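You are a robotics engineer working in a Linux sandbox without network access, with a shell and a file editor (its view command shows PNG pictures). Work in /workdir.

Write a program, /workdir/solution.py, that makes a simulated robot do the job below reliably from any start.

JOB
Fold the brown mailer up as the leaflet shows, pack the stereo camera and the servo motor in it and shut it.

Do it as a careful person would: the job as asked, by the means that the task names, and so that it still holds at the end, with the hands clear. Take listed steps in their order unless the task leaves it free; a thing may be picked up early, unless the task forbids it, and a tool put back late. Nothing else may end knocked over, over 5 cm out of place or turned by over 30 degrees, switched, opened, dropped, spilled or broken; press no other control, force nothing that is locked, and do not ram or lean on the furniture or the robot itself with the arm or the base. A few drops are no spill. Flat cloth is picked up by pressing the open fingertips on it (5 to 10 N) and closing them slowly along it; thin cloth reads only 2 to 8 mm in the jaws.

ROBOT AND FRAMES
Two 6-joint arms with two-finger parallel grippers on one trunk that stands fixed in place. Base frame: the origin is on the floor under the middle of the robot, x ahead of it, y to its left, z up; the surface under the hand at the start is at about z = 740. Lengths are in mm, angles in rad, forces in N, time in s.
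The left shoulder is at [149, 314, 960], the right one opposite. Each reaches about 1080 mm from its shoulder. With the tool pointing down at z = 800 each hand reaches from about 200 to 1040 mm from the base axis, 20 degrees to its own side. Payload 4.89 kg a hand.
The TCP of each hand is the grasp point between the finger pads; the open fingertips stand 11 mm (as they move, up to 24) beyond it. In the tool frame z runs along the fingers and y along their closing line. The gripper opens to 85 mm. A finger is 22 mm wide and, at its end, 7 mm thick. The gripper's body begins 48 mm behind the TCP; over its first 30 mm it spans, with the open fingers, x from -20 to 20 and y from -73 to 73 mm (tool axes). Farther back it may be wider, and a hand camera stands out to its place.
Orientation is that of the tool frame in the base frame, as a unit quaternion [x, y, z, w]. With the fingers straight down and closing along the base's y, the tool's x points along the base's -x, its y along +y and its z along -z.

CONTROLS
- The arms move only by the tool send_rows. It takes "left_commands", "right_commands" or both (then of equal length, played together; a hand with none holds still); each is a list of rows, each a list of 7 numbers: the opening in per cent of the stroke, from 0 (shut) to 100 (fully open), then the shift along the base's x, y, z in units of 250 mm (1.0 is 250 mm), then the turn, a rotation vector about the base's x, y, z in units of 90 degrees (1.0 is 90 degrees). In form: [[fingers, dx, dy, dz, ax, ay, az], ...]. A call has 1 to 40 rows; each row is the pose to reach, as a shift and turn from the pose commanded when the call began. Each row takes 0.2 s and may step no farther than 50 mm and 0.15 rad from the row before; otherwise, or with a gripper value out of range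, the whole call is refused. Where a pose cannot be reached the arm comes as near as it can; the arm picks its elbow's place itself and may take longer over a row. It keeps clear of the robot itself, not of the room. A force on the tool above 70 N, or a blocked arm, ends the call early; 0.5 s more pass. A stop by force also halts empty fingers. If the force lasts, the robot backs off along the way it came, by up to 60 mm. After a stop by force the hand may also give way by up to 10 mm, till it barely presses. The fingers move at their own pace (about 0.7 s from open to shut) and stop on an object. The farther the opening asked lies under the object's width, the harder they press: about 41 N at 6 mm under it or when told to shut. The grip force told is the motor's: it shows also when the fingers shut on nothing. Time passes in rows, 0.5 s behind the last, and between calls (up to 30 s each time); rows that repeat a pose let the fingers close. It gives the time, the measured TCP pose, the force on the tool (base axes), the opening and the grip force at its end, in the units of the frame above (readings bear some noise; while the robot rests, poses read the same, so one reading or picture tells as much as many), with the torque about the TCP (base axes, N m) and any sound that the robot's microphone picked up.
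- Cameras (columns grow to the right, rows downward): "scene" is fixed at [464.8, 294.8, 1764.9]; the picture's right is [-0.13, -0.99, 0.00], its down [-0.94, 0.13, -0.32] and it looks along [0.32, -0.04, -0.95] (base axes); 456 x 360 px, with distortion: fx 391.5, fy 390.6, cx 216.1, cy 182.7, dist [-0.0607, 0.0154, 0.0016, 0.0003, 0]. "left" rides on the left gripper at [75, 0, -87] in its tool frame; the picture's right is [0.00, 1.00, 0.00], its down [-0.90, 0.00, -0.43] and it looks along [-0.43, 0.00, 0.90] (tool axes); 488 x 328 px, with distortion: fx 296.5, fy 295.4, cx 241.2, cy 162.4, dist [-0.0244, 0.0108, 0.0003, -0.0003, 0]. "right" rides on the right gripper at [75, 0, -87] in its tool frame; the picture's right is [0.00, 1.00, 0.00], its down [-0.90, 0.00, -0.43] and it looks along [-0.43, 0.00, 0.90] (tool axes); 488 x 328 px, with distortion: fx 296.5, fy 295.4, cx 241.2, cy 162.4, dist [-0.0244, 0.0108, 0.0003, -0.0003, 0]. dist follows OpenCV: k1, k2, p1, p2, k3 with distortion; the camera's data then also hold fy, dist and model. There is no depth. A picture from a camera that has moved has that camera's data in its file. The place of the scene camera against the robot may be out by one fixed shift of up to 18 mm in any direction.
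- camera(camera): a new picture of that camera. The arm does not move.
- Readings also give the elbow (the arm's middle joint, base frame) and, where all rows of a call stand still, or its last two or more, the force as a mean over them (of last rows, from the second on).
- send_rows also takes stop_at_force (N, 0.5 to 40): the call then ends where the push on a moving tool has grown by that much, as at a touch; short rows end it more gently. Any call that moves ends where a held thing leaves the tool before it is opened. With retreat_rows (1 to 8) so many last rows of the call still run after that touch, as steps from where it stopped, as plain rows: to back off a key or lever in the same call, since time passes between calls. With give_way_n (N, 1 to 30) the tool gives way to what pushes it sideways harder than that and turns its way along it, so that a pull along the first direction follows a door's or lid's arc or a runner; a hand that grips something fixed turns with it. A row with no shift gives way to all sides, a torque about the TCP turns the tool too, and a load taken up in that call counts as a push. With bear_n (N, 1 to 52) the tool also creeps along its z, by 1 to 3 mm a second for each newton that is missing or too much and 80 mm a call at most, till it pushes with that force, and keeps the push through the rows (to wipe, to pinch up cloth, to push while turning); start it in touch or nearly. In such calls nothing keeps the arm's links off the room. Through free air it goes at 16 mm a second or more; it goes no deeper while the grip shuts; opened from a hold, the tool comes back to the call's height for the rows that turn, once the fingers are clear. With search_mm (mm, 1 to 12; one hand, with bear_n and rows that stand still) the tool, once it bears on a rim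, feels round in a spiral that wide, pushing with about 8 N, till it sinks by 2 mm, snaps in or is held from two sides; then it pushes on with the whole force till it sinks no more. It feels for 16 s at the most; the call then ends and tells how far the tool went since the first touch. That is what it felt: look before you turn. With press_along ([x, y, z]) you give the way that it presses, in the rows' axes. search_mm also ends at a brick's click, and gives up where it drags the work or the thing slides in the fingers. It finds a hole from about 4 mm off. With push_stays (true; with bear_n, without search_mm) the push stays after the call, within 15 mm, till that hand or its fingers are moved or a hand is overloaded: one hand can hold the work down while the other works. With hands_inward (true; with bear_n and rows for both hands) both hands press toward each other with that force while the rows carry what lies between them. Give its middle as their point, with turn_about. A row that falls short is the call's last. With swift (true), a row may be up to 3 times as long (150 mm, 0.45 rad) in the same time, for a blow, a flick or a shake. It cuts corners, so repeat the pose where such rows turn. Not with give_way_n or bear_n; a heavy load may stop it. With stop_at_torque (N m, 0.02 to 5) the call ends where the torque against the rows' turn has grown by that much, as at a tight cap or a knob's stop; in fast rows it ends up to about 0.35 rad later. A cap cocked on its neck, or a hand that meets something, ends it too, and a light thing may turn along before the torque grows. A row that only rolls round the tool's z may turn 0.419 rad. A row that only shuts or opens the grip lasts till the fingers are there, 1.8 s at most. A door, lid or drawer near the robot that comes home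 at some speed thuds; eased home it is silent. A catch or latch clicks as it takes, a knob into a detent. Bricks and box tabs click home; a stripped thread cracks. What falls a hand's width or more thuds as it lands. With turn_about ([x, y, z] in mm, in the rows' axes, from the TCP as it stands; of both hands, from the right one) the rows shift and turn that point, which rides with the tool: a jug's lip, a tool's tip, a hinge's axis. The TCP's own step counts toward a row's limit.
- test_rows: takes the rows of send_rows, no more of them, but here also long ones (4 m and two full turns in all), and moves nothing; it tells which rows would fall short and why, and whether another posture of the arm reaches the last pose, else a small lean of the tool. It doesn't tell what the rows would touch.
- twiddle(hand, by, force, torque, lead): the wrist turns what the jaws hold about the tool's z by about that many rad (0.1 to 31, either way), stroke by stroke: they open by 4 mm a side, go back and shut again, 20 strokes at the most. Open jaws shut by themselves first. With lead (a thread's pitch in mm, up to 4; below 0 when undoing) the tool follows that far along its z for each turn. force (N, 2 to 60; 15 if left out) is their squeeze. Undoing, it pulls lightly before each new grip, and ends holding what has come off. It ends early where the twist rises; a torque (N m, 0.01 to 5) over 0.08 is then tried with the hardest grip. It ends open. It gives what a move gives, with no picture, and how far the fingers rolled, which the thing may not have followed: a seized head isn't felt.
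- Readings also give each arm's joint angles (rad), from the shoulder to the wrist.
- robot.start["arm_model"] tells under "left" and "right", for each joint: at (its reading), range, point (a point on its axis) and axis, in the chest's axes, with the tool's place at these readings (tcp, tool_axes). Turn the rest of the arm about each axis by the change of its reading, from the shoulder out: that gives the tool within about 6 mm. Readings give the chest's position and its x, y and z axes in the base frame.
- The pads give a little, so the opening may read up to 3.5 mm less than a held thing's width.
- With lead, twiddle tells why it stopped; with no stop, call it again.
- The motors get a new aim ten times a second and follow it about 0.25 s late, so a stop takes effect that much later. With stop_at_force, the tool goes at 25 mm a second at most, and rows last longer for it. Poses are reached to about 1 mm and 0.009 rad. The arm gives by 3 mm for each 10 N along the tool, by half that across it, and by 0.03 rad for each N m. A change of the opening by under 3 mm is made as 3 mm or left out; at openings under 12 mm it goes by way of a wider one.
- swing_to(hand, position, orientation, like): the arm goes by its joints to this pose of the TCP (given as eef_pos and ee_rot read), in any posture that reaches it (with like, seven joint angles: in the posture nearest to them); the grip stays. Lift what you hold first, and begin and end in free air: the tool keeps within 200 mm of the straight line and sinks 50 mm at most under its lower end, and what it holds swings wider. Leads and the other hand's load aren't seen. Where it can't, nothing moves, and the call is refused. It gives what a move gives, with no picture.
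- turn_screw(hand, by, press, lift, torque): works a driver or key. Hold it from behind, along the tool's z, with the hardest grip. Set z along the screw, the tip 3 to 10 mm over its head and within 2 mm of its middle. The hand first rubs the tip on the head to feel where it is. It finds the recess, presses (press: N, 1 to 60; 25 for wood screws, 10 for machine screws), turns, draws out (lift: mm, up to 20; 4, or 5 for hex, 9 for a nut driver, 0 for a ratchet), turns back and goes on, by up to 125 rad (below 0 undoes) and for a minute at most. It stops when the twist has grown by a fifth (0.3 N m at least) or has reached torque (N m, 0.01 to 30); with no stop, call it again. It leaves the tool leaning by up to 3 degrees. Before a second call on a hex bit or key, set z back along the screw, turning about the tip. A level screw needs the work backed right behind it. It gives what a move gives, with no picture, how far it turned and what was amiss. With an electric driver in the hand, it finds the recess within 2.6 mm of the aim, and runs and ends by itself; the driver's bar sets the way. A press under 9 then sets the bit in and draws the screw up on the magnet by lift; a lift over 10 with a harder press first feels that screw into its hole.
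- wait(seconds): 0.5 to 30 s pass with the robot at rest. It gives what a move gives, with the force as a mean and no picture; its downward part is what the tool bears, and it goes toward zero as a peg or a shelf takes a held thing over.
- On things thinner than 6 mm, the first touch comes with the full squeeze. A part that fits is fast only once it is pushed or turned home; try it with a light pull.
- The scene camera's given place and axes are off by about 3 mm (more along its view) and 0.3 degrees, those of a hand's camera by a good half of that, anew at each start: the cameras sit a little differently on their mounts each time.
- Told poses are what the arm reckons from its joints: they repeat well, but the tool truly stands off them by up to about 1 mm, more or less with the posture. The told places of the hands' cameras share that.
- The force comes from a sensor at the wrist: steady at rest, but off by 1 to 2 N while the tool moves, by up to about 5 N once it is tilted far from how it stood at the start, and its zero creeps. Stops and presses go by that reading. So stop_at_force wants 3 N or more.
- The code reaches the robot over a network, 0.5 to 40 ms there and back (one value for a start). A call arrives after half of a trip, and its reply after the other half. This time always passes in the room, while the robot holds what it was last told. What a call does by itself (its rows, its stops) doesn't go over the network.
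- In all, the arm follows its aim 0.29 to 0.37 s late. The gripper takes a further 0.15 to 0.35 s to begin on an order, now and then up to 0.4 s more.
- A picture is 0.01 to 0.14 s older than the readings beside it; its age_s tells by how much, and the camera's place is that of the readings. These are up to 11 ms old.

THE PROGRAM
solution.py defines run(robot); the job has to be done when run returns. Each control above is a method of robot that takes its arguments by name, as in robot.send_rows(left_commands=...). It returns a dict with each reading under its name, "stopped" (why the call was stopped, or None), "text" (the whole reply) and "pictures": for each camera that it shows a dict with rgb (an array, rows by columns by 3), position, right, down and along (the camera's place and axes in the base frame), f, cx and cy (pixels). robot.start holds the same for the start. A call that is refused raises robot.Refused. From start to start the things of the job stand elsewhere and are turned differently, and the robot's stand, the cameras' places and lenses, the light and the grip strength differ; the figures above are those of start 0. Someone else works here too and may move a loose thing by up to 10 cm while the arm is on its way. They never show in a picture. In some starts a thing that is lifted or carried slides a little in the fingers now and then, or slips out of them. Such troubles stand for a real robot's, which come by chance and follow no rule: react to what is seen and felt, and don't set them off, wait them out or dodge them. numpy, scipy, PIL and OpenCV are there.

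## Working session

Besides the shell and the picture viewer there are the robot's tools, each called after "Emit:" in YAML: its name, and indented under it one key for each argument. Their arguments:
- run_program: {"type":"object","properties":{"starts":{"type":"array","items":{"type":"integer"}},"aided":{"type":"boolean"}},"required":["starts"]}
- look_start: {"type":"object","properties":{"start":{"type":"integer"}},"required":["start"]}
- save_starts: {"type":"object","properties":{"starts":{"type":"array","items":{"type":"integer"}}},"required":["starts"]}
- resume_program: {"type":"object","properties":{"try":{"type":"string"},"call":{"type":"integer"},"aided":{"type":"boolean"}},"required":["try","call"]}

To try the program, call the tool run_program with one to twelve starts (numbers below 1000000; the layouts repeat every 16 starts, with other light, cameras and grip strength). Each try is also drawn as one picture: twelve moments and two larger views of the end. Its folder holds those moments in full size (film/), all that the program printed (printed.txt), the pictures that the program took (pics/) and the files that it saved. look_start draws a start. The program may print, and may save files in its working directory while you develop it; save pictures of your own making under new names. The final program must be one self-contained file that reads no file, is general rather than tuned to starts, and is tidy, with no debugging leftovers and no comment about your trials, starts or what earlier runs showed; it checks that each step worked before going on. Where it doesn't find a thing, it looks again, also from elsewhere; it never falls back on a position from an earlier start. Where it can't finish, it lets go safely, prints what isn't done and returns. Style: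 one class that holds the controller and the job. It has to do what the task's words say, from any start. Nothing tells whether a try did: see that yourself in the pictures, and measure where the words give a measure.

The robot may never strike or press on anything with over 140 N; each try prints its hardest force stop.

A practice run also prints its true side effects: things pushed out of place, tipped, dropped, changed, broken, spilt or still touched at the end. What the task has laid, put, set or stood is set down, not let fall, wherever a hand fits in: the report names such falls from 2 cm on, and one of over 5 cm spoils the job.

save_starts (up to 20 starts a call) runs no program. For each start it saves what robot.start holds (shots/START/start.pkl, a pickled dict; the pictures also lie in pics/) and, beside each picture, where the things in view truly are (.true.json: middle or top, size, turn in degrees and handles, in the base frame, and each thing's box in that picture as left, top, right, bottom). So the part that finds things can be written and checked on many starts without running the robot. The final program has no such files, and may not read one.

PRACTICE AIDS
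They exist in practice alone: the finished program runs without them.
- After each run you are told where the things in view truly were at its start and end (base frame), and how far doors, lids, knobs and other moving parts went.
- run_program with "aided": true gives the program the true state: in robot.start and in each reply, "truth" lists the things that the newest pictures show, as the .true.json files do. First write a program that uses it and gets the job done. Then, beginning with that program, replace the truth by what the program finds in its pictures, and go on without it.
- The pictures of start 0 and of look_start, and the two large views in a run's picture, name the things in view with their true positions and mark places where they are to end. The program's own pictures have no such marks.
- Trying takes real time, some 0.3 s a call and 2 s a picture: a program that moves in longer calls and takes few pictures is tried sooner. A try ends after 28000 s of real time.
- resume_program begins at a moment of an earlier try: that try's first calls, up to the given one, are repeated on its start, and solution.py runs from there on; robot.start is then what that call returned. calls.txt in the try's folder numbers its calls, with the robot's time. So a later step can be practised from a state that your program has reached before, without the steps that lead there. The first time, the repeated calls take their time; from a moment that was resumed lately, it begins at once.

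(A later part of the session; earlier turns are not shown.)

```bash
cd /workdir && cat src/c_see.py src/e_fold.py
```

```text
    # ------------------------------------------------------------------ seeing

    def panel(self, name, folds=None):
        """Where the points of a panel of the flat blank stand, with the creases as they are or at `folds`."""
        if name is None:
            return self.box
        parent, point, axis = CREASES[name]
        return self.panel(parent, folds) @ spin(axis, {**self.folds, **(folds or {})}[name], point)

    def picture(self, camera):
        return self.prepared(camera, self.robot.camera(camera=camera)["pictures"][camera])

    def prepared(self, camera, shot):
        """A picture with the camera's pose, and with its colours given as multiples of the table's.  A camera's
        colour cast is taken from its first picture, in which the table is the large pale thing."""
        pose = shift(shot["position"])
        pose[:3, :3] = np.column_stack([shot["right"], shot["down"], shot["along"]])
        rgb = np.asarray(shot["rgb"], np.float32) + 2
        soft = cv2.blur(rgb, (5, 5)).reshape(-1, 3)
        if camera not in self.casts:
            pale = soft[soft.sum(1) >= np.percentile(soft.sum(1), 70)]
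            self.casts[camera] = np.median(pale / pale.mean(1, keepdims=True), axis=0)
        warmth, light = hues(soft / self.casts[camera])
        bare = np.abs(warmth) < 0.06
        exposure = max(np.percentile(light[bare], 80) if bare.mean() > 0.03 else 0, 0.9 * np.percentile(light, 80))
        return {**shot, "camera": camera, "pose": pose, "rgb": (rgb / self.casts[camera] / exposure).astype(np.float32)}

    def pixels(self, shot, points):
        local = apply(np.linalg.inv(shot["pose"] @ nudge(self.mounts[shot["camera"]])), points)
        x, y = (local[..., k] / np.maximum(local[..., 2], 10) for k in (0, 1))
        k1, k2, p1, p2, k3 = shot.get("dist", np.zeros(5))
        r2 = np.minimum(x * x + y * y, 1.5)
        radial = 1 + k1 * r2 + k2 * r2 ** 2 + k3 * r2 ** 3
        return np.stack([shot["cx"] + shot["f"] * (x * radial + 2 * p1 * x * y + p2 * (r2 + 2 * x * x)),
                         shot["cy"] + shot.get("fy", shot["f"]) * (y * radial + p1 * (r2 + 2 * y * y) + 2 * p2 * x * y)], -1)

    def sample(self, shot, pixels):
        """The colours at these pixels; black outside the picture."""
        return cv2.remap(shot["rgb"], np.clip(pixels, -9, 9999).astype(np.float32), None, cv2.INTER_LINEAR)

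    def plan_view(self, shot, corner, cells, cell, height=0.0):
        """The picture as seen from straight above: rows run along y and columns along x, from `corner`."""
        x, y = np.meshgrid(corner[0] + cell * np.arange(cells[0]), corner[1] + cell * np.arange(cells[1]))
        return self.sample(shot, self.pixels(shot, np.stack([x, y, np.full(x.shape, self.table + height)], -1)))

    def silhouette(self, shape, place):
        """A mask of the mailer; `place` turns points of the base frame into pixels of the mask."""
        mask = np.zeros(shape, np.uint8)
        for name, corners in OUTLINES.items():
            faces = place(apply(self.panel(name), np.vstack([corners + HALF_CARD * W, corners - HALF_CARD * W])))
            cv2.fillConvexPoly(mask, cv2.convexHull(np.round(np.clip(faces, -3000, 3000) * 8).astype(np.int32)), 1, shift=3)
        return mask

    def spot_mailer(self, shot):
        """Searches a whole picture for the mailer's silhouette and takes that as its rough pose."""
        warmth, light = hues(self.plan_view(shot, MAP_CORNER, MAP_CELLS, MAP_CELL))
        card = np.where(light > 0.2, np.clip((warmth - 0.2) / 0.12, -1, 1), 0).astype(np.float32)
        eye, start, half, best = shot["pose"][:3, 3], self.box, 290 // MAP_CELL, (-np.inf,)

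        def on_table(points):
            flat = eye[:2] + (points[:, :2] - eye[:2]) * (self.table - eye[2]) / (points[:, 2:] - eye[2])
            return (flat - start[:2, 3]) / MAP_CELL + half

        for yaw in range(0, 360, 3):
            self.box = shift(start[:3, 3]) @ spin(W, yaw)
            mask = self.silhouette((2 * half + 1,) * 2, on_table)
            pattern = (mask - 0.7 * (cv2.dilate(mask, np.ones((9, 9), np.uint8)) - mask)).astype(np.float32)
            score = cv2.filter2D(card, -1, pattern / np.abs(pattern).sum(), borderType=cv2.BORDER_CONSTANT)
            _, top, _, cell = cv2.minMaxLoc(score)
            best = max(best, (top, yaw, cell))
        top, yaw, cell = best
        self.box = shift(*(MAP_CORNER + MAP_CELL * np.array(cell)), self.table + HALF_CARD) @ spin(W, yaw) if top > 0.4 else start
        return top

    def find_edges(self, shot, reach):
        """Follows the silhouette that the mailer should have and looks up to `reach` mm to both sides of it for
        the step from card to table.  Gives the marks found on each panel, their pixels and the edges' normals."""
        mask = self.silhouette(shot["rgb"].shape[:2], lambda points: self.pixels(shot, points))
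        found, tried = {}, 0
        for name, (points, outward) in MARKS.items():
            pose = self.panel(name)
            at, ahead, above, outside = (self.pixels(shot, apply(pose, points + step))
                                         for step in (0, np.cross(W, outward), W, outward))
            normal = (ahead - at)[:, ::-1] * (1, -1)
            normal /= np.linalg.norm(normal, axis=1, keepdims=True) + 1e-9
            normal *= np.where(((outside - at) * normal).sum(1) < 0, -1, 1)[:, None]
            marks = points + HALF_CARD * np.sign(((above - at) * normal).sum(1))[:, None] * W
            at = self.pixels(shot, apply(pose, marks))
            scale = shot["f"] / np.linalg.norm(apply(pose, marks) - shot["pose"][:3, 3], axis=1)
            probe = np.round(at + 3 * normal).astype(int)
            keep = ((at > 5) & (at < np.array(mask.shape[::-1]) - 6)).all(1)
            keep[keep] = mask[probe[keep, 1], probe[keep, 0]] == 0
            if not keep.any():
                continue
            marks, at, normal = marks[keep], at[keep], normal[keep]
            span = max(2, reach * np.median(scale[keep]))
            offsets = np.arange(-int(2 * span) - 7, int(2 * span) + 8) / 2
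            lines = at[:, None] + offsets[:, None] * normal[:, None]
            colours = np.mean([self.sample(shot, lines + k * normal[:, None, ::-1] * (1, -1)) for k in (-1, 0, 1)], axis=0)
            warmth, light = hues(colours)
            clear = colours[..., 2] - 0.7 * colours[..., 0]
            rise = clear[:, 9:-5] - clear[:, 5:-9]
            valid = (warmth[:, :-14] > 0.2) & (warmth[:, 14:] < 0.12) & (light[:, :-14] > 0.08) & (light[:, 14:] > 0.4)
            peak = np.argmax(np.where(valid, rise, -1), axis=1)
            rows = np.flatnonzero(valid[np.arange(len(peak)), peak])
            tried += (light[:, len(offsets) // 2] > 0.25).sum()
            near = clear[rows[:, None], peak[rows, None] + 7 + np.arange(-5, 6)]
            share = np.clip((near - near[:, :1]) / np.maximum(near[:, -1:] - near[:, :1], 0.03), -0.2, 1.2)
            offset = offsets[peak[rows] + 7] + 2.75 - share.sum(1) / 2
            if len(rows):
                found[name] = marks[rows], at[rows] + offset[:, None] * normal[rows], normal[rows]
        return found, tried

    def fit_mailer(self, shots, play=4.0, calibrate=()):
        """Fits the mailer's pose and folds to its edges in the pictures, and the mounts of the cameras named in
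        `calibrate`.  `play` is how far the mailer may be off.  Gives the share and number of edges that fit."""
        box, folds, mounts = self.box, dict(self.folds), dict(self.mounts)
        spread = np.r_[play, play, play / 2, [1.3 if folds[name] in (0, 90) else 9 for name in CREASES],
                       np.ravel([[12] * 3 + [0.35] * 3 if camera == "scene" else [1.8] * 3 + [0.2] * 3 for camera in calibrate])]
        state = np.zeros(len(spread))

        def adopt(values):
            self.box = box @ nudge(np.r_[values[:2], 0, 0, 0, values[2]])
            self.folds = {name: folds[name] + change for name, change in zip(CREASES, values[3:])}
            for camera, change in zip(calibrate, values[3 + len(CREASES):].reshape(-1, 6)):
                self.mounts[camera] = mounts[camera] + change

        def misses(values):
            adopt(values)
            return np.concatenate([[]] + [((self.pixels(shot, apply(self.panel(name), marks)) - at) * normal).sum(1)
                                          for shot, (found, _) in zip(shots, edges) for name, (marks, at, normal) in found.items()])

        for reach in (3 * play + 4, 2 * play + 2, play + 2, 3, 2):
            adopt(state)
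            edges = [self.find_edges(shot, reach) for shot in shots]
            miss = misses(state)
            slope = np.column_stack([(misses(state + 0.05 * step) - miss) / 0.05 for step in np.eye(len(state))])
            step = np.zeros(len(state))
            for width in np.geomspace(reach, max(0.6, reach / 8), 12):
                weight = 1 / (1 + ((miss + slope @ step) / width) ** 2) ** 2 / max(1, width) ** 2
                information = slope.T @ (slope * weight[:, None]) + np.diag(spread ** -2.0)
                step = -np.linalg.solve(information, slope.T @ (weight * miss) + state / spread ** 2)
            state += step
        good = (np.abs(misses(state)) < 1.5).sum()
        doubt = np.sqrt(np.diag(np.linalg.inv(information)))
        self.seen = {name: self.folds[name] for name, error in zip(CREASES, doubt[3:]) if error < 4}
        self.folds = folds
        return good / max(1, sum(tried for _, tried in edges)), good

    def find_item(self, shot, name, near=None):
        """The pose of the stereo camera (a blue bar) or the servo (black, with an orange label), or None.
        Unless it is sought `near` a place, it has to lie by itself on the table."""
        corner, cells, cell = (MAP_CORNER, 3 * np.array(MAP_CELLS), MAP_CELL / 3) if near is None else (near[:2] - 160, (320, 320), 1)
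        colours = self.plan_view(shot, corner, cells, cell, 18 if name == SERVO else 10)
        warmth, light = hues(colours)
        green = colours[..., 1] / (colours[..., 0] + 1e-3)
        orange = (warmth > 0.55) & (green > 0.44) & (green < 0.72) & (light > 0.25)
        mask = orange if name == SERVO else (warmth < -0.55) & (light > 0.06)

        def shades(pose, points):
            return hues(self.sample(shot, self.pixels(shot, apply(pose, points))))

        best = (0.9, None)
        for blob in blobs(cv2.morphologyEx(mask.astype(np.uint8), cv2.MORPH_CLOSE, disc(3 / cell))):
            middle, sides, angle = cv2.minAreaRect(blob)
            misfit = np.abs(np.log((np.sort(sides)[::-1] + 1) * cell / ((33, 21) if name == SERVO else (92, 38)))).max()
            if misfit > 0.6:
                continue
            pose = shift(*(corner + cell * np.array(middle)), self.table) @ spin(W, angle + 90 * (sides[0] < sides[1]))
            if name == SERVO:
                warmth, light = shades(pose, [[(u, s * v, 12) for u in range(-14, 15, 2) for v in range(13, 24)] for s in (1, -1)])
                pose = pose @ spin(W, 180 * np.argmin((light + np.clip(warmth, 0, 0.5)).mean(1))) @ shift(8.5 * V)
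                misfit += max(0, 0.5 - (light < 0.45).mean(1).max())
            if near is None:
                half = ITEM_OUTLINES[name][0] + 25
                warmth, light = shades(pose, [[(half[0] * cos(turn), half[1] * sin(turn), 0) for turn in range(0, 360, 10)]])
                misfit += 1.2 * np.mean((light < 0.5) | (warmth < -0.1) | (warmth > 0.4))
            best = (misfit, pose) if misfit < best[0] else best
        return best[1]

    def map_table(self, shots):
        """Maps how far each place is from the table's edge, from other things on it and from tall things."""
        ours = self.silhouette(MAP_CELLS[::-1], lambda points: (points[:, :2] - MAP_CORNER) / MAP_CELL)
        for name, pose in self.items.items():
            cv2.fillConvexPoly(ours, np.round((apply(pose, ITEM_OUTLINES[name])[:, :2] - MAP_CORNER) / MAP_CELL).astype(np.int32), 1)
        ours, bare, lit = cv2.dilate(ours, disc(4)), np.zeros_like(ours), np.zeros_like(ours)
        for shot in shots:
            warmth, light = hues(cv2.GaussianBlur(self.plan_view(shot, MAP_CORNER, MAP_CELLS, MAP_CELL), (0, 0), 0.6))
            plain = (np.abs(warmth) < 0.085) & (cv2.morphologyEx(light, cv2.MORPH_GRADIENT, disc(1)) < 0.085)
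            for mask, least in ((bare, 0.33), (lit, 0.57)):
                mask |= cv2.morphologyEx((plain & (light > least)).astype(np.uint8) | ours, cv2.MORPH_OPEN, disc(6))
        lit &= cv2.drawContours(np.zeros_like(lit), [max(blobs(lit), key=cv2.contourArea)], 0, 1, -1) & (1 - ours)
        top = cv2.dilate(cv2.fillConvexPoly(np.zeros_like(lit), cv2.convexHull(cv2.findNonZero(lit)), 1), disc(1))
        things = cv2.morphologyEx(cv2.erode(top, disc(3)) & (1 - cv2.dilate(bare, disc(1))), cv2.MORPH_OPEN, disc(2))
        large = [blob for blob in blobs(things) if cv2.contourArea(blob) * MAP_CELL ** 2 > 25000]
        tall = cv2.drawContours(np.zeros_like(bare), large, -1, 1, -1)
        for name, free in (("edge", top), ("things", 1 - things), ("tall", 1 - tall)):
            inside, outside = (cv2.distanceTransform(mask, cv2.DIST_L2, 5) for mask in (free, 1 - free))
            self.maps[name] = MAP_CELL * (inside - outside).clip(-200, 200)

    def room(self, kind, points):
        cells = np.clip(np.round((np.asarray(points)[..., :2] - MAP_CORNER) / MAP_CELL), 0, np.array(MAP_CELLS) - 1).astype(int)
        return self.maps[kind][cells[..., 1], cells[..., 0]]

    def look_down(self, hand, target, azimuth, height=400):
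        """A picture of a place on the table from above, with the camera on the side `azimuth` of it."""
        side = level(azimuth)
        self.fly(hand, frame(np.r_[target[:2], self.table + height - 98] + (0.36 * height - 75) * side, -W, side), OPEN)
        return self.picture(hand)

    def view_mailer(self, hand, turn=0):
        """A picture of the mailer from above, from the shoulder's side of it or `turn` degrees round from there."""
        middle = apply(self.box, 45 * V)
        home = np.array(self.arms[hand]["point"][0]) + self.now["chest position"] - middle
        return self.look_down(hand, middle, np.degrees(np.arctan2(home[1], home[0])) + turn * SIDE[hand])

    def sight(self, shot, play=3.0):
        """Corrects the mailer's pose by a picture.  Tells whether the picture shows it about where it should be."""
        box = self.box
        share, count = self.fit_mailer([shot], play)
        if share < 0.5 or count < 22:
            self.box, self.seen = box, {}
        return bool(self.seen)

    def find_mailer(self, hand):
        """Measures the mailer's pose from above; where it isn't there, the scene camera looks for it first."""
        for turn in (-30, 30, -30):
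            shot = self.view_mailer(hand, turn)
            if self.sight(shot, 7):
                return shot
            self.park(hand)
            scene = self.picture("scene")
            self.spot_mailer(scene)
< truncated lines 234-348 >
...e(10, angle, 12))]
        self.move({hand: arc + arc[-1:] * 10})
        self.move({hand: [straddle(fold, -depth, -9) for fold in np.linspace(angle, 24, 6)[1:]]
                   + [straddle(24, -7, 0), straddle(24, -2, 0), straddle(24, 2, 9), straddle(24, 5, 9), straddle(24, 65, 9)]})
        self.folds[name] = 0.34 * angle
        return True

    def started(self, hand, name, play):
        """Looks whether a flap stands high enough for a finger to get under it."""
        shot, thought = self.picture(hand), self.folds[name]
        for self.folds[name] in (thought, 20, 40, 3):
            if self.sight(shot, play):
                break
        angle = self.seen.get(name, thought)
        self.folds[name] = angle if angle > 7 else 0.0
        return angle > 7

    def scoop(self, hand, name, camera):
        """Slides the lower finger under a started flap of the loose blank and pinches it by its edge."""
        crease, out, length = flap(name)
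        up, inward = cos(43) * out + sin(43) * W, cos(43) * W - sin(43) * out

        def jaws(ahead, height, gap):
            edge = crease + length * (cos(self.folds[name]) * out + sin(self.folds[name]) * W)
            return self.box @ frame(edge - ahead * out + height * W - 11 * up + (gap / 2 - 1.5) * inward, -up, camera), gap

        self.travel(hand, *jaws(-25, 60, 24))
        if not self.started(hand, name, 3) or not self.seen:
            return None
        self.move({hand: [jaws(-25, 60, 24), jaws(-25, 0, 24), jaws(0, -1, 24)]}, step=8)
        self.move({hand: [jaws(0, 3, 24), jaws(0, 7, 17), jaws(0, 11, 10)] + [jaws(0, 14, 0)] * 4})
        self.box = self.box @ shift(length * (cos(self.folds[name]) - cos(43)) * out)
        self.folds[name] = 43
        grasp = frame(crease + (length - 11) * out, -out, camera)
        self.bend(hand, name, grasp, {name: 43})
        if self.holds_card(hand):
            return grasp
        self.let_go(hand)
        self.folds[name] = 25
        return None

    def shovel(self, hand, name, camera, grasp):
        """With the mailer held, the lower finger slides under a started flap and lifts it into the jaws."""
        crease, out, length = flap(name)
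        inward = cos(52) * W - sin(52) * out

        def lower_tip(distance, height):
            tip = crease + distance * out + height * W
            return self.box @ frame(tip + 20 * inward, -(cos(52) * out + sin(52) * W), camera), 40

        self.travel(hand, *lower_tip(length + 18, 55), self.detour(hand) if "inner" in name else ())
        if not self.started(hand, name, 2):
            return False
        low, self.folds[name] = max(4.5, length * sin(self.folds[name]) - 13), 55
        goal, normal = self.panel(name) @ grasp, self.panel(name)[:3, 2]
        self.move({hand: [lower_tip(length + 13, low), lower_tip(length - 14, low), lower_tip(22, 17),
                          (shift(18.5 * normal) @ goal, 40)]}, step=8)
        self.move({hand: [(shift((gap - 3) / 2 * normal) @ goal, gap) for gap in (33, 26, 19, 12)] + [(goal, 0)] * 4})
        if self.holds_card(hand):
            return True
        self.let_go(hand)
        self.folds[name] = 0.0
        return False

    def take_flap(self, hand, name, camera, grasp, start):
        """Gets a flap of the held mailer into the jaws; `start` raises it off the table where it lies flat."""
        for _ in range(4):
            if self.folds[name] < STARTED:
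                start()
            if self.shovel(hand, name, camera, grasp):
                return
        raise RuntimeError(f"the {name} panel won't come up")

    def front_grasp(self, u, slant=0.0, camera=U, up=27):
        return frame((u, -54 - up, 0), (-sin(slant), cos(slant), 0), camera)

    def ear_grasp(self, side, wall, slant, out, up):
        s, t = SIDE[side], 1 if wall == "back" else -1
        return frame((s * (85 + out), t * (54 + up), 0), (-s * sin(slant), -t * cos(slant), 0), s * t * U)

    def hold_grasp(self, hand):
        return self.front_grasp(42 * SIDE[hand], 25 * SIDE[hand], SIDE[hand] * U)

    def hold_front(self, hand):
        """Takes over the front wall from the other hand.  Bearing on the table with it holds the mailer still."""
        for _ in range(3):
            self.steady(hand)
            self.pinch(hand, shift(-1 * W) @ self.panel("front") @ self.hold_grasp(hand), via=self.detour(hand), standoff=60)
            if self.holds_card(hand):
                self.let_go(OTHER[hand])
                self.bear(hand, 9)
                return
            self.let_go(hand, 34)
        raise RuntimeError("the front wall can't be taken over")

    def detour(self, hand, v=None):
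        here = apply(np.linalg.inv(self.box), self.tips(hand)[:3, 3])
        return [apply(self.box, (SIDE[hand] * max(abs(here[0]), 130), here[1] if v is None else v, max(here[2], 125)))]

    def pin_base(self):
        """The right hand presses the loose blank down, in line with the push that will start the front wall."""
        pin = frame((flap("front")[0][0], 42, HALF_CARD), (-0.35, -0.42, -0.84), U + 0.6 * V)
        self.travel("right", shift(70 * W) @ self.box @ pin, 0, self.detour("right"))
        if not self.sight(self.picture("right"), 2):
            return False
        self.move({"right": [(shift(4 * W) @ self.box @ pin, 0)]}, step=15)
        self.move({"right": [(shift(-3 * W) @ self.box @ pin, 0)] * 2}, step=3)
        self.push_down("right", 20)
        return True

    def start_front_wall(self):
        """A pad slides along the table, pushes on the front wall's edge and carries it up by friction."""
        crease, out, length = flap("front")

        def pad(fold, reach, height, offset=(0, 0, 0)):
            tip = crease + reach * (cos(fold) * out + sin(fold) * W) + (height - min(fold / 3.5, 8)) * W
            return shift(offset) @ self.box @ frame(tip + 24 * (sin(12) * W - cos(12) * out), -(sin(12) * out + cos(12) * W), -U), 48

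        self.travel("left", *pad(0, length + 7, 70), self.detour("left"))
        self.sight(self.picture("left"), 2)
        self.move({"left": [pad(0, length + 7, 5)]}, step=15)
        self.move({"left": [pad(0, length + 7, -2.5)] * 2}, step=2.5)
        self.bear("left", 4)
        self.move({"left": [(shift(12 * self.box[:3, 1]) @ self.tips("left"), 48)] * 2}, step=2.5)
        self.bear("left", 10, self.box[:3, 1])
        felt = (self.tips("left") - pad(0, length - 5, -2)[0])[:3, 3]
        self.move({"left": [pad(fold, length - 5 + fold / 15, -1, felt) for fold in (2, 4, 7, *range(10, 56, 5), 55, 55, 55, 55)]
                   + [pad(35, length + 1, 6), pad(25, length + 16, 12), pad(25, length + 20, 35)]})
        self.folds["front"] = 17

    def raise_front_wall(self):
        """Card springs back, so each crease is folded well past square and held there for a moment."""
        grasp, pin = self.hold_grasp("left"), self.tips("right")
        self.take_flap("left", "front", -U, grasp, self.start_front_wall)
        self.move({"right": [(shift(apply(self.box, (150, -30, 125)) - pin[:3, 3]) @ pin, 0)]})
        self.bend("left", "front", grasp, {"front": 128}, hold=12)
        self.bend("left", "front", grasp, {"front": 68})
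        if not self.holds_card("left"):
            raise RuntimeError("the front wall has slipped away")

    def raise_back_wall(self, hand):
        """The back wall is raised by one of its ears."""
        ear = hand + " back ear"
        grasp = self.ear_grasp(hand, "back", 48, 20, 22)
        self.take_flap(hand, ear, -V, grasp, lambda: self.tip_up(hand, ear, -V, via=self.detour(hand)))
        self.bend(hand, ear, grasp, {"back": 30, ear: 42}, {"back": 72, ear: 2}, {"back": 128, ear: -2}, press=1, hold=12)
        self.bend(hand, ear, grasp, {"back": 52, ear: 18})
        if not self.release_card(hand, 26):
            raise RuntimeError("the back wall has slipped away")
        self.folds["back"] = 51

    def release_card(self, hand, gap=20, distance=80):
        """Lets go of a panel, and tells whether it was still in the jaws."""
        if self.gap[hand]:
            self.grip(hand, 0)
        held = self.holds_card(hand)
        self.let_go(hand, gap, distance)
        return held

    def fold_ear(self, hand, wall):
        """The jaws take the ear as a loose fork.  At the back the hand comes in more upright than the wall
        leans and draws the ear toward it, which keeps the arm near the robot."""
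        ear, lean = f"{hand} {wall} ear", self.folds[wall]
        grasp = self.ear_grasp(hand, wall, 42, 29, 27) if wall == "back" else self.ear_grasp(hand, wall, 0, 37, 34)
        for self.folds[ear] in (self.folds[ear], 30, 60):
            pose = self.panel(ear) @ grasp
            if wall == "back":
                self.folds.update({"back": 88, ear: max(16, self.folds[ear])})
                pose[:3, :3] = (self.panel(ear) @ grasp)[:3, :3]
                self.pinch(hand, shift(4 * self.box[:3, 1]) @ pose, 30, 44, self.detour(hand), standoff=45)
            else:
                self.pinch(hand, pose, 20, 36, self.detour(hand), standoff=55)
            self.move({hand: [(self.panel(ear) @ grasp, gap) for gap in (13, 6, 6, 6)]})
            self.bend(hand, ear, grasp, {ear: 60, wall: min(72, self.folds[wall])}, {ear: 140, wall: lean}, hold=10)
            self.bend(hand, ear, grasp, {ear: 64})
            if self.release_card(hand):
                return
            self.steady(hand)
        raise RuntimeError(f"the {ear} won't fold in")

    def raise_side(self, hand):
        """Creases the inner wall, then stands the outer wall up by it."""
        s, inner, outer = SIDE[hand], hand + " inner", hand + " outer"
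        grasp = frame((183 * s, 0, 0), -s * U, -V)
        self.take_flap(hand, inner, -V, grasp, lambda: self.tip_up(hand, inner, -V, 42, via=self.detour(hand)))
        self.bend(hand, inner, grasp, {outer: 15, inner: 78}, hold=5)
        self.bend(hand, inner, grasp, {outer: 50, inner: 30}, {outer: 89, inner: 15}, hold=10)
        self.bend(hand, inner, grasp, {outer: 42, inner: 30})
        if not self.release_card(hand, 20, 60):
            raise RuntimeError(f"the {hand} side wall has slipped away")
        self.folds.update({hand + " front ear": 75, hand + " back ear": 75})

    def right_walls(self, hand):
        """The other hand stands the front wall up.  This one rights the back wall by the top of its ear and
        comes to rest on both ears of its side, which keeps both walls upright."""
        s, other = SIDE[hand], OTHER[hand]

        def on_ear(part, press):
            wall = self.folds["back"] + part * (90 - self.folds["back"])
            up, inward = cos(wall) * V + sin(wall) * W, cos(wall) * W - sin(wall) * V
            corner = 54 * V + 47.3 * up + 38 * inward + s * (98 - 9 * part) * U + press * (0.48 * -inward - 0.88 * up)
            tilt, gap = 14 * part - 10, 18 if part > 0.45 else 0
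            ahead = -cos(tilt) * V - sin(tilt) * W
            return self.box @ frame(corner + (FINGER + gap / 2) * ahead, sin(tilt) * V - cos(tilt) * W, s * U), gap

        self.bend(other, "front", np.linalg.inv(self.panel("front")) @ self.tips(other), {"front": 92})
        self.folds.update({side + " front ear": 84 for side in HANDS})
        for _ in range(3):
            self.steady(hand)
            self.travel(hand, shift(60 * W) @ on_ear(0, 0)[0], 0, self.detour(hand))
            self.sight(self.picture(hand), 2)
            self.move({hand: [on_ear(0, -4)]}, step=12)
            self.move({hand: [on_ear(0, 3)] + [on_ear(part, 4) for part in np.linspace(0, 1, 15)]
                       + [(shift(-3 * s * self.box[:3, 0]) @ on_ear(1, 4)[0], 18)] * 2}, step=5)
            self.push_down(hand, 15)
            self.grip(other, 26)
            self.folds.update({"front": 84, "back": 84, hand + " back ear": 86})
            if self.sight(self.picture(hand), 3) and min(self.seen.get(wall, 0) for wall in ("front", "back")) > 82:
                self.folds.update({"front": 90, "back": 90, hand + " back ear": 88, hand + " front ear": 88})
                return self.back_off(other, 80)
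            self.grip(other, 0)
            self.back_off(hand, 70)
            self.folds.update({"front": 91, "back": 62, hand + " back ear": 75})
        raise RuntimeError("the front and back walls don't stay upright")

    def astride(self, hand, u, w, gap, tilt=38, lean=0):
        """The jaws across a side wall, with the lowest corner of the inner pad at u and w."""
        s = SIDE[hand]
        along = spin(U, tilt)[:3, :3] @ (-s * sin(lean) * U - cos(lean) * W)
        corner = np.array([s * u, 0.8 * (tilt - 8), w + 11 * sin(tilt)])
        return self.box @ frame(corner + gap / 2 * (s * cos(lean) * U - sin(lean) * W), along, -V), gap

    def roll_side(self, hand):
        """Pushes the inner wall over the top and down into the mailer.  If the other hand bears on the ears, it
        eases off on the way: the side wall's top won't pass between end walls that lean inward."""
        other = OTHER[hand]
        self.travel(hand, *self.astride(hand, 216, 104, 0, 8, 45), self.detour(hand))
        self.sight(self.picture(hand), 2)
        self.move({hand: [self.astride(hand, u, w, gap, 8, lean) for u, w, gap, lean in (
            (216, 44, 0, 45), (190, 36, 0, 45), (160, 55, 0, 45), (130, 77, 0, 42), (110, 86, 0, 37),
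            (88, 97, 0, 32), (66, 93, 0, 20), (56, 83, 20, 8), (54, 79, 38, 4))]}, step=8)
        self.move({hand: [self.astride(hand, *place) for place in (
            (52, 75, 54, 10), (49, 55, 54, 20), (50, 43, 48, 27), (52, 29, 41, 34), (55, 20, 37), (58, 15, 33))]}, 5, 4)
        if other in self.pushing:
            height = 5.5 + 0.3 * (self.force(other) - self.unloaded[other])[2]
            self.move({other: [(shift(height * W) @ self.tips(other), self.gap[other])] * 4})
        self.move({hand: [self.astride(hand, u, 15 - (u - 60) / 5, 87 - u) for u in (60, 63, 66, 69, 72, 75)]})

    def seat_tabs(self, hand):
        """A light pinch keeps the tabs over their slots while the palm presses the wall's top down until both
        click.  The hand ends up holding the mailer by this wall."""
        clicks = self.clicks
        for deep in (-13, -16, -18):
            self.move({hand: [self.astride(hand, 85, 11, 0)] * 5})
            if not 7.5 < self.now[hand + "_finger_gap"] < 11.5:
                break
            self.move({hand: [self.astride(hand, 81.5, w, 7) for w in (11, 11, 11, 11, deep, deep)]
                       + [self.astride(hand, 74.5, deep, 21)] * 4 + [self.astride(hand, 74.5, 9, 21)]}, step=2.5)
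            if self.clicks >= clicks + 2:
                self.move({hand: [self.astride(hand, 85, 9, 0)] * 5 + [self.astride(hand, 85, 6, 0)]})
                self.folds.update({f"{hand} {name}": 90 for name in ("front ear", "back ear", "outer", "top", "inner")})
                return
        raise RuntimeError(f"the tabs of the {hand} side wall aren't in their slots")
```

```bash
cd /workdir && cat src/f_pack.py src/g_shut.py src/h_job.py; ls runs | tail -40; cat dev/off.py dev/s7.py dev/build.py
```

```text
    # ------------------------------------------------------------------ the items

    def seek(self, hand, name):
        """Looks for an item that isn't where it was: with the scene camera, then from above all round."""
        self.park(hand)
        pose = self.find_item(self.picture("scene"), name)
        last = self.items.get(name, self.spot)[:2, 3]
        for x, y in (np.clip(last, (330, -150), (850, 450)), *LOOKOUTS):
            if pose is None:
                pose = self.find_item(self.look_down(hand, (x, y), 180), name)
        if pose is None:
            raise RuntimeError(f"the {name} isn't to be found")
        self.items[name] = pose

    def item_grasp(self, hand, name):
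        """The fingertips' pose and opening for taking an item.  Where it is far away the hand leans, the jaws may
        come at a slant, for they turn the item as they shut, and the stereo camera may be taken by its near end."""
        pose, best = self.items[name], (np.inf,)
        middle = apply(pose, (-5, -2, 0) if name == SERVO else (0, 0, 0))
        for cost, lean, twist, short in sorted(
                (lean + 1.2 * abs(twist) + 2 * short, lean, twist, short) for lean in (0, 14, 22, 30, 37, 44, 51)
                for twist in (0, -14, 14, -28, 28, -42, 42) for short in (0, 18, 34) if not short or name == CAMERA and lean > 25):
            for end, camera in ((0, 1), (180, 1), (0, -1), (180, -1))[:4 if 0 < lean < 40 else 2] if cost < best[0] else ():
                ahead, spot = level(heading(pose) + end + twist), middle - short * level(heading(pose) + end)
                grasp = frame(spot + sin(lean) * (7 * ahead + 11 * W) + 3.5 * W, sin(lean) * ahead - cos(lean) * W, camera * ahead)
                hazard = self.hazard(hand, grasp)
                if np.isfinite(hazard):
                    hazard += self.hazard(hand, grasp @ shift(-100 * W)) + 2 * abs(self.joints_for(hand, grasp @ shift(-18 * W))[5])
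                    best = min(best, (cost + hazard, end, camera, grasp, OPEN if twist else 66), key=lambda choice: choice[0])
        if np.isinf(best[0]):
            raise RuntimeError(f"the {name} is out of reach")
        return best[3:]

    def holds_item(self, hand):
        return self.now[hand + "_finger_gap"] > self.gap[hand] + 3

    def pick(self, hand, name):
        """Takes an item and lifts it just clear of the table.  Gives the pose in which it was taken."""
        for _ in range(6):
            if name not in self.items:
                self.seek(hand, name)
            expected, (grasp, gap) = self.items[name], self.item_grasp(hand, name)
            self.fly(hand, grasp @ shift(-100 * W), gap)
            pose = self.find_item(self.picture(hand), name, expected[:3, 3])
            if pose is None:
                self.seek(hand, name)
                continue
            if name == CAMERA and abs(wrapped(heading(pose) - heading(expected))) > 90:
                pose = pose @ spin(W, 180)
            self.items[name], change = pose, np.linalg.inv(expected) @ pose
            if np.linalg.norm(change[:2, 3]) > 15 or abs(heading(change)) > 15:
                continue
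            grasp = pose @ np.linalg.inv(expected) @ grasp
            self.move({hand: [(grasp @ shift(-65 * W), gap)]})
            if not self.move({hand: [(grasp, gap)]}, step=5, stop_at_force=14):
                self.move({hand: [(grasp, part) for part in np.arange(gap, 12, -6)] + [(grasp, 12)] * 4})
                self.move({hand: [(shift(12 * W) @ grasp, 12)]}, step=6)
                if self.holds_item(hand):
                    return grasp
            self.let_go(hand, gap, 60)
        raise RuntimeError(f"the {name} can't be picked up")

    def carry(self, hand, way):
        return not self.move({hand: way}, step=16, turn=6, carrying=True) and self.holds_item(hand)

    def set_down(self, hand, pose, ease=10):
        """Lowers what the hand holds until it stands and eases the jaws.  False if it stands too high for that."""
        self.move({hand: [(shift(-2 * W) @ pose, self.gap[hand])]}, step=5, stop_at_force=5)
        if self.tips(hand)[2, 3] > pose[2, 3] + 25:
            return False
        self.grip(hand, self.now[hand + "_finger_gap"] + ease)
        return True

    def shift_item(self, hand, name, grasp, place, azimuth=None):
        """Carries an item low over the table and sets it down at `place`, with the hand turned to `azimuth`."""
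        turn = 0 if azimuth is None else azimuth - heading(grasp)
        goal = shift(*place[:2], 0) @ spin(W, turn) @ shift(*-grasp[:2, 3], 0) @ grasp
        arrived = self.carry(hand, self.route(hand, shift(12 * W) @ goal, self.gap[hand])) and self.set_down(hand, goal)
        here = self.tips(hand)
        self.items[name] = placed(*here[:2, 3], self.table, heading(here))
        self.let_go(hand, 66, 70)
        return arrived

    def clear_work_spot(self):
        """The servo waits between the work spot and the robot, out of the blank's way."""
        self.spot = self.work_spot()
        place = apply(self.spot, SERVO_PLACE)
        for _ in range(4):
            if self.shift_item("left", SERVO, self.pick("left", SERVO), place, heading(self.spot) + 180):
                return
        raise RuntimeError("the servo keeps slipping")

    def staging_place(self, hand, name):
        """The nearest free place where the hand can take an item upright."""
        shoulder = np.array(self.arms[hand]["point"][0][:2])
        places = np.stack(np.meshgrid(np.arange(400, 950, 10), np.arange(-200, 700, 10)), -1).reshape(-1, 2)
        cost = (np.maximum(0, np.linalg.norm(places - shoulder, axis=1) - 820)
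                + np.maximum(0, 310 - np.linalg.norm(places - self.box[:2, 3], axis=1))
                + np.maximum(0, 85 - self.room("edge", places)) + np.maximum(0, 130 - self.room("things", places)))
        return places[np.argmin(4 * cost + np.linalg.norm(places - self.items[name][:2, 3], axis=1))]

    def overhang(self, hand, shot):
        """How far the middle of the stereo camera is off the fingertips' toward the hand's camera."""
        reach = np.arange(15, 90, 0.5)
        lines = apply(self.tips(hand), [[(x, y, 2.5) for x in reach] for y in (-8, 0, 8)])
        warmth, light = hues(self.sample(shot, self.pixels(shot, lines)))
        blue = ((warmth < -0.45) & (light > 0.04)).sum(0) >= 2
        return reach[blue].max() - 45 if blue.any() else np.inf

    def berth(self, name):
        """The item's place in the mailer: the stereo camera lies across its left half, the servo where there is room."""
        if name == CAMERA:
            return -34, 4
        taken = apply(self.packed[CAMERA], [(x, 0, 0) for x in range(-35, 36, 10)])[:, :2]
        places = [(u, v) for u in (34, -34) for v in (4, 22, -14)]
        return max(places, key=lambda place: min(52, np.linalg.norm(taken - place, axis=1).min()))

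    def lay_in(self, hand, name):
        """Carries an item round the lid, over the wall in front of the lid's wing and down into the mailer.
        The hand leans inward there, which lets the item lie farther out than the fingers' backs would allow."""
        s, (u, v) = SIDE[hand], self.berth(name)

        def over(u, v, w, lean=0):
            return self.box @ frame((u, v, w), (np.sign(u) * sin(lean), sin(6), -1), -V), self.gap[hand]

        def to_entry(w, via=()):
            return (self.carry(hand, self.route(hand, *over(*entry, w), via))
                    and (not self.mailer_moved() or self.carry(hand, [over(*entry, w)])))

        here = apply(np.linalg.inv(self.box), self.tips(hand)[:3, 3])
        behind = [apply(self.box, (s * 215, corner, 14)) for corner in (170, 0) if corner < here[1]]
        entry = (s * 160, -20) if behind or here[1] > -110 and s * here[0] > 110 else (s * 30, -135)
        crossing = [(entry[0], min(entry[1], -52), 84), (0.8 * u, -52, 84, 10), (0.8 * u, 3, 76, 10)]
        if not (to_entry(16, behind) and self.carry(hand, [over(*place) for place in crossing])):
            return False
        shot = self.picture(hand)
        slid = self.overhang(hand, shot) if name == CAMERA else 0
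        if (abs(slid) < 16 and self.sight(shot, 4) and self.carry(hand, [over(u, v + slid, 76, 10)])
                and self.set_down(hand, over(u, v + slid, 5, 10)[0], 7)):
            self.back_off(hand, 85)
            return True
        if self.holds_item(hand) and self.carry(hand, [over(*place) for place in crossing[::-1]]) and to_entry(80):
            self.set_down(hand, over(*entry, 3)[0])
        return False

    def lies_inside(self, name, shot):
        pose = self.find_item(shot, name, self.box[:3, 3])
        if pose is None or np.abs(apply(np.linalg.inv(self.box) @ pose, ITEM_OUTLINES[name])[:, :2] / (84, 57)).max() > 1:
            return False
        self.packed[name] = np.linalg.inv(self.box) @ pose
        return True

    def pack(self, hand, name):
        """An item that had to be taken with a leaning hand is first set down nearer and taken again upright."""
        self.park(OTHER[hand])
        for _ in range(6):
            if self.lies_inside(name, self.find_mailer(hand)):
                return
            grasp = self.pick(hand, name)
            for _ in range(4):
                if grasp[2, 2] > -cos(5):
                    self.shift_item(hand, name, grasp, self.staging_place(hand, name))
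                    grasp = self.pick(hand, name)
            laid = self.lay_in(hand, name)
            self.items[name] = placed(*self.tips(hand)[:2, 3], self.table, heading(self.tips(hand)))
            if not laid:
                self.let_go(hand, 46, 70)
        raise RuntimeError(f"the {name} won't go in")


    # ------------------------------------------------------------------ shutting

    def press_side(self, hand):
        """Holds the mailer down by the outer edge of a side wall's top, clear of the lid."""
        s = SIDE[hand]
        pose = frame((s * (89.5 + 5.5 * cos(20)), -20, 60.5 - 5.5 * sin(20)), (-s * sin(20), 0, -cos(20)), s * U)
        for _ in range(3):
            self.travel(hand, shift(40 * W) @ self.box @ pose, 0, self.detour(hand, -40))
            if self.sight(self.picture(hand), 2) or self.pushing:
                break
            self.find_mailer(hand)
        self.move({hand: [(shift(4 * W) @ self.box @ pose, 0)]}, step=15)
        self.move({hand: [(shift(-5 * W) @ self.box @ pose, 0)] * 2}, step=3)
        self.push_down(hand, 27)

    def fold_wing(self, hand):
        """Bends the wing forward from above, then squeezes it flat against the lid so that it stays square."""
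        s, wing = SIDE[hand], hand + " wing"
        grasp = frame((s * 107, 182, 0), (-s * sin(15), -cos(15), 0), s * U)
        for self.folds[wing] in (self.folds[wing], 30, 55):
            self.pinch(hand, self.panel(wing) @ grasp, 0, via=self.detour(hand), standoff=55)
            self.bend(hand, wing, grasp, {wing: 112}, hold=3)
            self.bend(hand, wing, grasp, {wing: 58})
            if self.release_card(hand, 20, 55):
                break
        else:
            raise RuntimeError(f"the {wing} won't fold")

        def clamp(u, gap, behind=2.0):
            return self.panel("lid") @ frame((s * u, 177, gap / 2 - HALF_CARD - behind), (-s * sin(60), -cos(60), 0), V), gap

        self.travel(hand, *clamp(135, 40, 7))
        for _ in range(3):
            self.move({hand: [clamp(100, 40, 7), clamp(70, 38, 4), clamp(50, 35)]}, step=6)
            self.move({hand: [clamp(48, gap, 0) for gap in (30, 26, 22, 18, 14)] + [clamp(48, 10, 0)] * 12})
            self.move({hand: [clamp(48, gap) for gap in (18, 26, 34)] + [clamp(70, 38, 4), clamp(135, 40, 7)]}, step=12)
            self.folds[wing] = 84
            self.sight(self.picture(hand), 2)
            if self.seen.get(wing, 90) > 80:
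                self.folds[wing] = 93
                return
        raise RuntimeError(f"the {wing} doesn't stay folded")

    def fold_tuck_flap(self, hand):
        grasp = frame((25 * SIDE[hand], 248, 0), -V, SIDE[hand] * U)
        for self.folds["tuck"] in (self.folds["tuck"], 20, 40):
            self.pinch(hand, self.panel("tuck") @ grasp, 0, standoff=45, via=[apply(self.box, (140 * SIDE[hand], 54, 235))])
            self.bend(hand, "tuck", grasp, {"tuck": 40, "lid": -22}, {"tuck": 88, "lid": -25}, hold=6)
            self.bend(hand, "tuck", grasp, {"tuck": 47, "lid": -5})
            if self.release_card(hand, 20, 45):
                return
        raise RuntimeError("the tuck flap won't fold")

    def on_card(self, name, v, lid, tuck=90):
        """A point on the outside of the lid or the tuck flap, in the mailer's frame."""
        return apply(np.linalg.inv(self.box) @ self.panel(name, {"lid": lid, "tuck": tuck}), (0, v, -HALF_CARD))

    def fingertips(self, hand, back, front):
        """The hand with the inner edges of its fingertips at these two points."""
        side = SIDE[hand] * U
        return self.box @ frame((back + front) / 2 - 15 * side, np.cross(U, front - back), side), np.linalg.norm(front - back)

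    def shut_lid(self, hand):
        """The front finger folds the tuck flap into the jaws; both fingers carry it down behind the front wall;
        then the front finger lets go and the back one takes the lid the rest of the way."""
        def folding(tuck, gap):
            front = self.on_card("tuck", 259, 0, tuck)
            return self.fingertips(hand, front + gap * np.array([0, cos(30), -sin(30)]), front)

        def carrying(lid, tuck, deep):
            return self.fingertips(hand, self.on_card("lid", 217.5 - deep, lid), self.on_card("tuck", 217.5 + deep, lid, tuck))

        def finishing(lid, lean, gap):
            back = self.on_card("lid", 192, lid)
            return self.fingertips(hand, back, back + gap * np.array([0, -cos(lean), -sin(lean)]))

        pose, gap = folding(25, 60)
        self.travel(hand, shift(30 * W) @ pose, gap, [self.tips(hand)[:3, 3] + 25 * W])
        self.move({hand: [(pose, gap)]}, step=12)
        self.move({hand: [folding(tuck, min(60, 60 - 0.45 * (tuck - 90))) for tuck in range(30, 121, 5)]
                   + [carrying(0, 120, 41.5)] * 3})
        self.move({hand: [carrying(lid, 120, 41.5 - lid * 0.27) for lid in range(3, 52, 3)]})
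        self.move({hand: [carrying(lid, tuck, 27) for lid, tuck in (
            (55, 120), (58, 119), (61, 117), (64, 114), (67, 110), (70, 106), (72, 103))]}, step=4)
        self.move({hand: [finishing(73, 25, 48), finishing(76, 12, 55), finishing(80, 0, 55), finishing(90, -8, 55)]}, step=4)
        self.folds.update(lid=90, tuck=90)

    def press_lid(self, hand):
        top = self.box @ frame(self.on_card("lid", 207, 90), -W, SIDE[hand] * U)
        self.move({hand: [(shift(18 * W) @ self.tips(hand), self.gap[hand])] + [(shift(18 * W) @ top, 0)] * 4})
        self.move({hand: [(shift(-5 * W) @ top, 0)] * 15}, step=4)
        self.move({hand: [(shift(60 * W) @ top, 0)]}, step=10)

    # ------------------------------------------------------------------ the job

    def fold_front_wall(self):
        for _ in range(4):
            self.bring_blank()
            self.park("left")
            if self.calibrate("right", 3) and self.pin_base():
                return self.raise_front_wall()
            self.park("right")
            self.find_mailer("left")
        raise RuntimeError("the blank doesn't stay in its place")

    def fold_back_wall(self):
        self.hold_front("right")
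        self.raise_back_wall("left")

    def fold_left_ears(self):
        self.steady("left")
        self.fold_ear("left", "back")
        self.fold_ear("left", "front")

    def fold_right_ears(self):
        self.hold_front("left")
        self.fold_ear("right", "front")
        self.fold_ear("right", "back")

    def raise_side_walls(self):
        self.steady("right")
        self.raise_side("right")
        self.hold_front("right")
        self.raise_side("left")

    def lock_right_wall(self):
        self.right_walls("left")
        self.roll_side("right")
        self.seat_tabs("right")

    def lock_left_wall(self):
        self.back_off("left", 80)
        self.roll_side("left")
        self.seat_tabs("left")
        for hand in HANDS:
            self.let_go(hand, 24, 90)

    def pack_camera(self):
        self.pack("left", CAMERA)

    def pack_servo(self):
        self.pack("right", SERVO)

    def fold_wings(self):
        self.park("right")
        self.press_side("left")
        self.fold_wing("right")
        self.press_side("right")
        self.back_off("left", 70)
        self.fold_wing("left")

    def shut(self):
        self.fold_tuck_flap("left")
        self.shut_lid("left")
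        self.press_lid("left")
        self.back_off("right", 80)
        self.park("right")
        self.folds["lid"] = 87
        shot = self.look_down("left", apply(self.box, 15 * V), heading(self.box) + 125, 260)
        if not self.sight(shot, 2) or self.seen.get("lid", 90) < 80:
            raise RuntimeError("the lid doesn't stay shut")

    def steps(self):
        return (self.survey, self.clear_work_spot, self.bring_blank, self.fold_front_wall, self.fold_back_wall,
                self.fold_left_ears, self.fold_right_ears, self.raise_side_walls, self.lock_right_wall, self.lock_left_wall,
                self.pack_camera, self.pack_servo, self.fold_wings, self.shut)

    def stand_back(self):
        """Sets down what a hand may still carry, lets go and takes both hands away."""
        for hand in HANDS:
            if self.now[hand + "_finger_gap"] > 14 and self.holds_item(hand):
                down = shift((self.table - self.tips(hand)[2, 3]) * W) @ self.tips(hand)
                self.move({hand: [(down, self.gap[hand])]}, step=5, stop_at_force=5)
            if self.tips(hand)[2, 3] < self.table + 230:
                self.let_go(hand, min(OPEN, self.now[hand + "_finger_gap"] + 16), 70)
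        self.park(*HANDS)

    def work(self):
        steps = self.steps()
        for done, step in enumerate(steps):
            try:
                step()
            except Exception as trouble:
                print(f"Stopped, because {trouble}.  Not done:", ", ".join(rest.__name__.replace("_", " ") for rest in steps[done:]))
                break
        else:
            print("The mailer is folded, packed and shut.")
        self.stand_back()


def run(robot):
    MailerPacker(robot).work()
069_start36
069_start37
069_start38
069_start39
069_start40
069_start41
069_start43
069_start46
070_start36
071_start38
072_start38
073_start38
074_start38
075_start42
075_start44
075_start45
075_start47
075_start48
075_start51
075_start52
075_start54
075_start55
075_start56
075_start62
075_start70
076_start1001
076_start1210
076_start1315
076_start1413
076_start2002
076_start3003
076_start4004
076_start5005
076_start6006
076_start7007
076_start8008
076_start9009
077_start6006
078_start6006
079_start7
"""offline helpers: the real class without a robot"""
import glob, pickle, json, sys, time
exec(''.join(open(f).read() for f in sorted(glob.glob('/workdir/src/*.py'))))
np.set_printoptions(precision=1, suppress=True, linewidth=200)
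from PIL import Image
class Fake:
    def __init__(s, n): s.start = pickle.load(open(f'/workdir/shots/{n}/start.pkl', 'rb'))
def make(n):
    b = MailerPacker(Fake(n)); d = json.load(open(f'/workdir/shots/{n}/pics/000_scene.true.json'))
    b.truth = {x['name']: x for x in (d.get('things', d) if isinstance(d, dict) else d)}
    return b
def tbox(t): return shift(*t['centre'][:2], 741.5) @ spin(W, t['yaw'])
def err(b, T):
    D = np.linalg.inv(T) @ b.box; return np.r_[D[:2, 3], heading(D)]
def shot(b, f):
    d = json.load(open(f.replace('.png', '.json'))); d['rgb'] = np.array(Image.open(f).convert('RGB'))
    return b.prepared(f.split('_')[-1][:-4], d)
def draw(b, sh, k=0, z=2):
    im = cv2.resize(np.clip(sh['rgb'] * 190, 0, 255).astype(np.uint8), None, fx=z, fy=z, interpolation=cv2.INTER_CUBIC)
    old = b.folds; b.folds = {**old, **getattr(b, 'seen', {})}
    for n, c in OUTLINES.items():
        cv2.polylines(im, [np.round(np.clip((b.pixels(sh, apply(b.panel(n), c)) + .5) * z - .5, -3000, 3000) * 8).astype(np.int32)], True, (0, 90, 255), 1, cv2.LINE_AA, 3)
    for n, (m, at, nr) in b.edges[k][0].items():
        r = ((b.pixels(sh, apply(b.panel(n), m)) - at) * nr).sum(1)
        for p, e in zip(at, r): cv2.circle(im, tuple(np.round((p + .5) * z - .5).astype(int)), 2, (0, 255, 0) if abs(e) < 1.5 else (255, 0, 0), -1)
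    b.folds = old
    return im
def sheet(ims, cols, f='/workdir/pics/m.png'):
    h, w = max(i.shape[0] for i in ims), max(i.shape[1] for i in ims); out = np.zeros((h * -(-len(ims) // cols), w * cols, 3), np.uint8)
    for k, i in enumerate(ims): out[k // cols * h:k // cols * h + i.shape[0], k % cols * w:k % cols * w + i.shape[1]] = i
    Image.fromarray(out).save(f)
FILM = {}
VERBOSE = ()
LOOKS = ()
def script(b):
    plain, plain_move = b.travel, b.move
    def travel(hand, *a, **k):
        plain(hand, *a, **k)
        if traceback.extract_stack()[-2].name not in ('fly', 'tip_up'):
            b.picture(hand); b.told(traceback.extract_stack()[-2].name)
    def move(ways, *a, **k):
        r = plain_move(ways, *a, **k)
        b.robot.camera(camera=b.filming); b.told('%d %s' % (b.robot.n, ' '.join(str(apply(np.linalg.inv(b.box), b.tips(h)[:3, 3])) + ' g%.1f' % b.now[h + '_finger_gap'] for h in ways)))
        return r
    for step in b.steps():
        if b.stage(step.__name__):
            b.verbose = step.__name__ in VERBOSE
            if step.__name__ in LOOKS: b.travel = travel
            b.filming = FILM.get(step.__name__)
            if b.filming: b.move = move
            try: step()
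            finally:
                b.__dict__.pop('travel', None); b.__dict__.pop('move', None)
#!/usr/bin/env python3
"""build.py                      -> final solution.py
   build.py script.py [run stage] [-stop]  -> dev solution.py"""
import sys, glob, pickle, base64
src = ''.join(open(f).read() for f in sorted(glob.glob('/workdir/src/*.py'))).rstrip() + '\n'
args = [a for a in sys.argv[1:] if not a.startswith('-')]; stop = [a[1:] for a in sys.argv[1:] if a.startswith('-')]
if args:
    src += open('/workdir/dev/harness.py').read() + open(args[0]).read()
    state, resume = '', None
    if len(args) > 1:
        d = glob.glob('/workdir/runs/%03d_start%s' % (int(args[1].split('_')[0]), (args[1].split('_') + ['*'])[1]))[0]; resume = args[3] if len(args) > 3 else args[2]
        raw = open('%s/state_%s.pk' % (d, args[2]), 'rb').read(); state = base64.b64encode(raw).decode()
        print('resume try', d.split('/')[-1], 'call', pickle.loads(raw)[0])
    src += '\nSTATE = %r\nRESUME = %r\nSTOP = _STOP = %r\n' % (state, resume, stop[0] if stop else None)
compile(src, 'solution.py', 'exec')
open('/workdir/solution.py', 'w').write(src)
```

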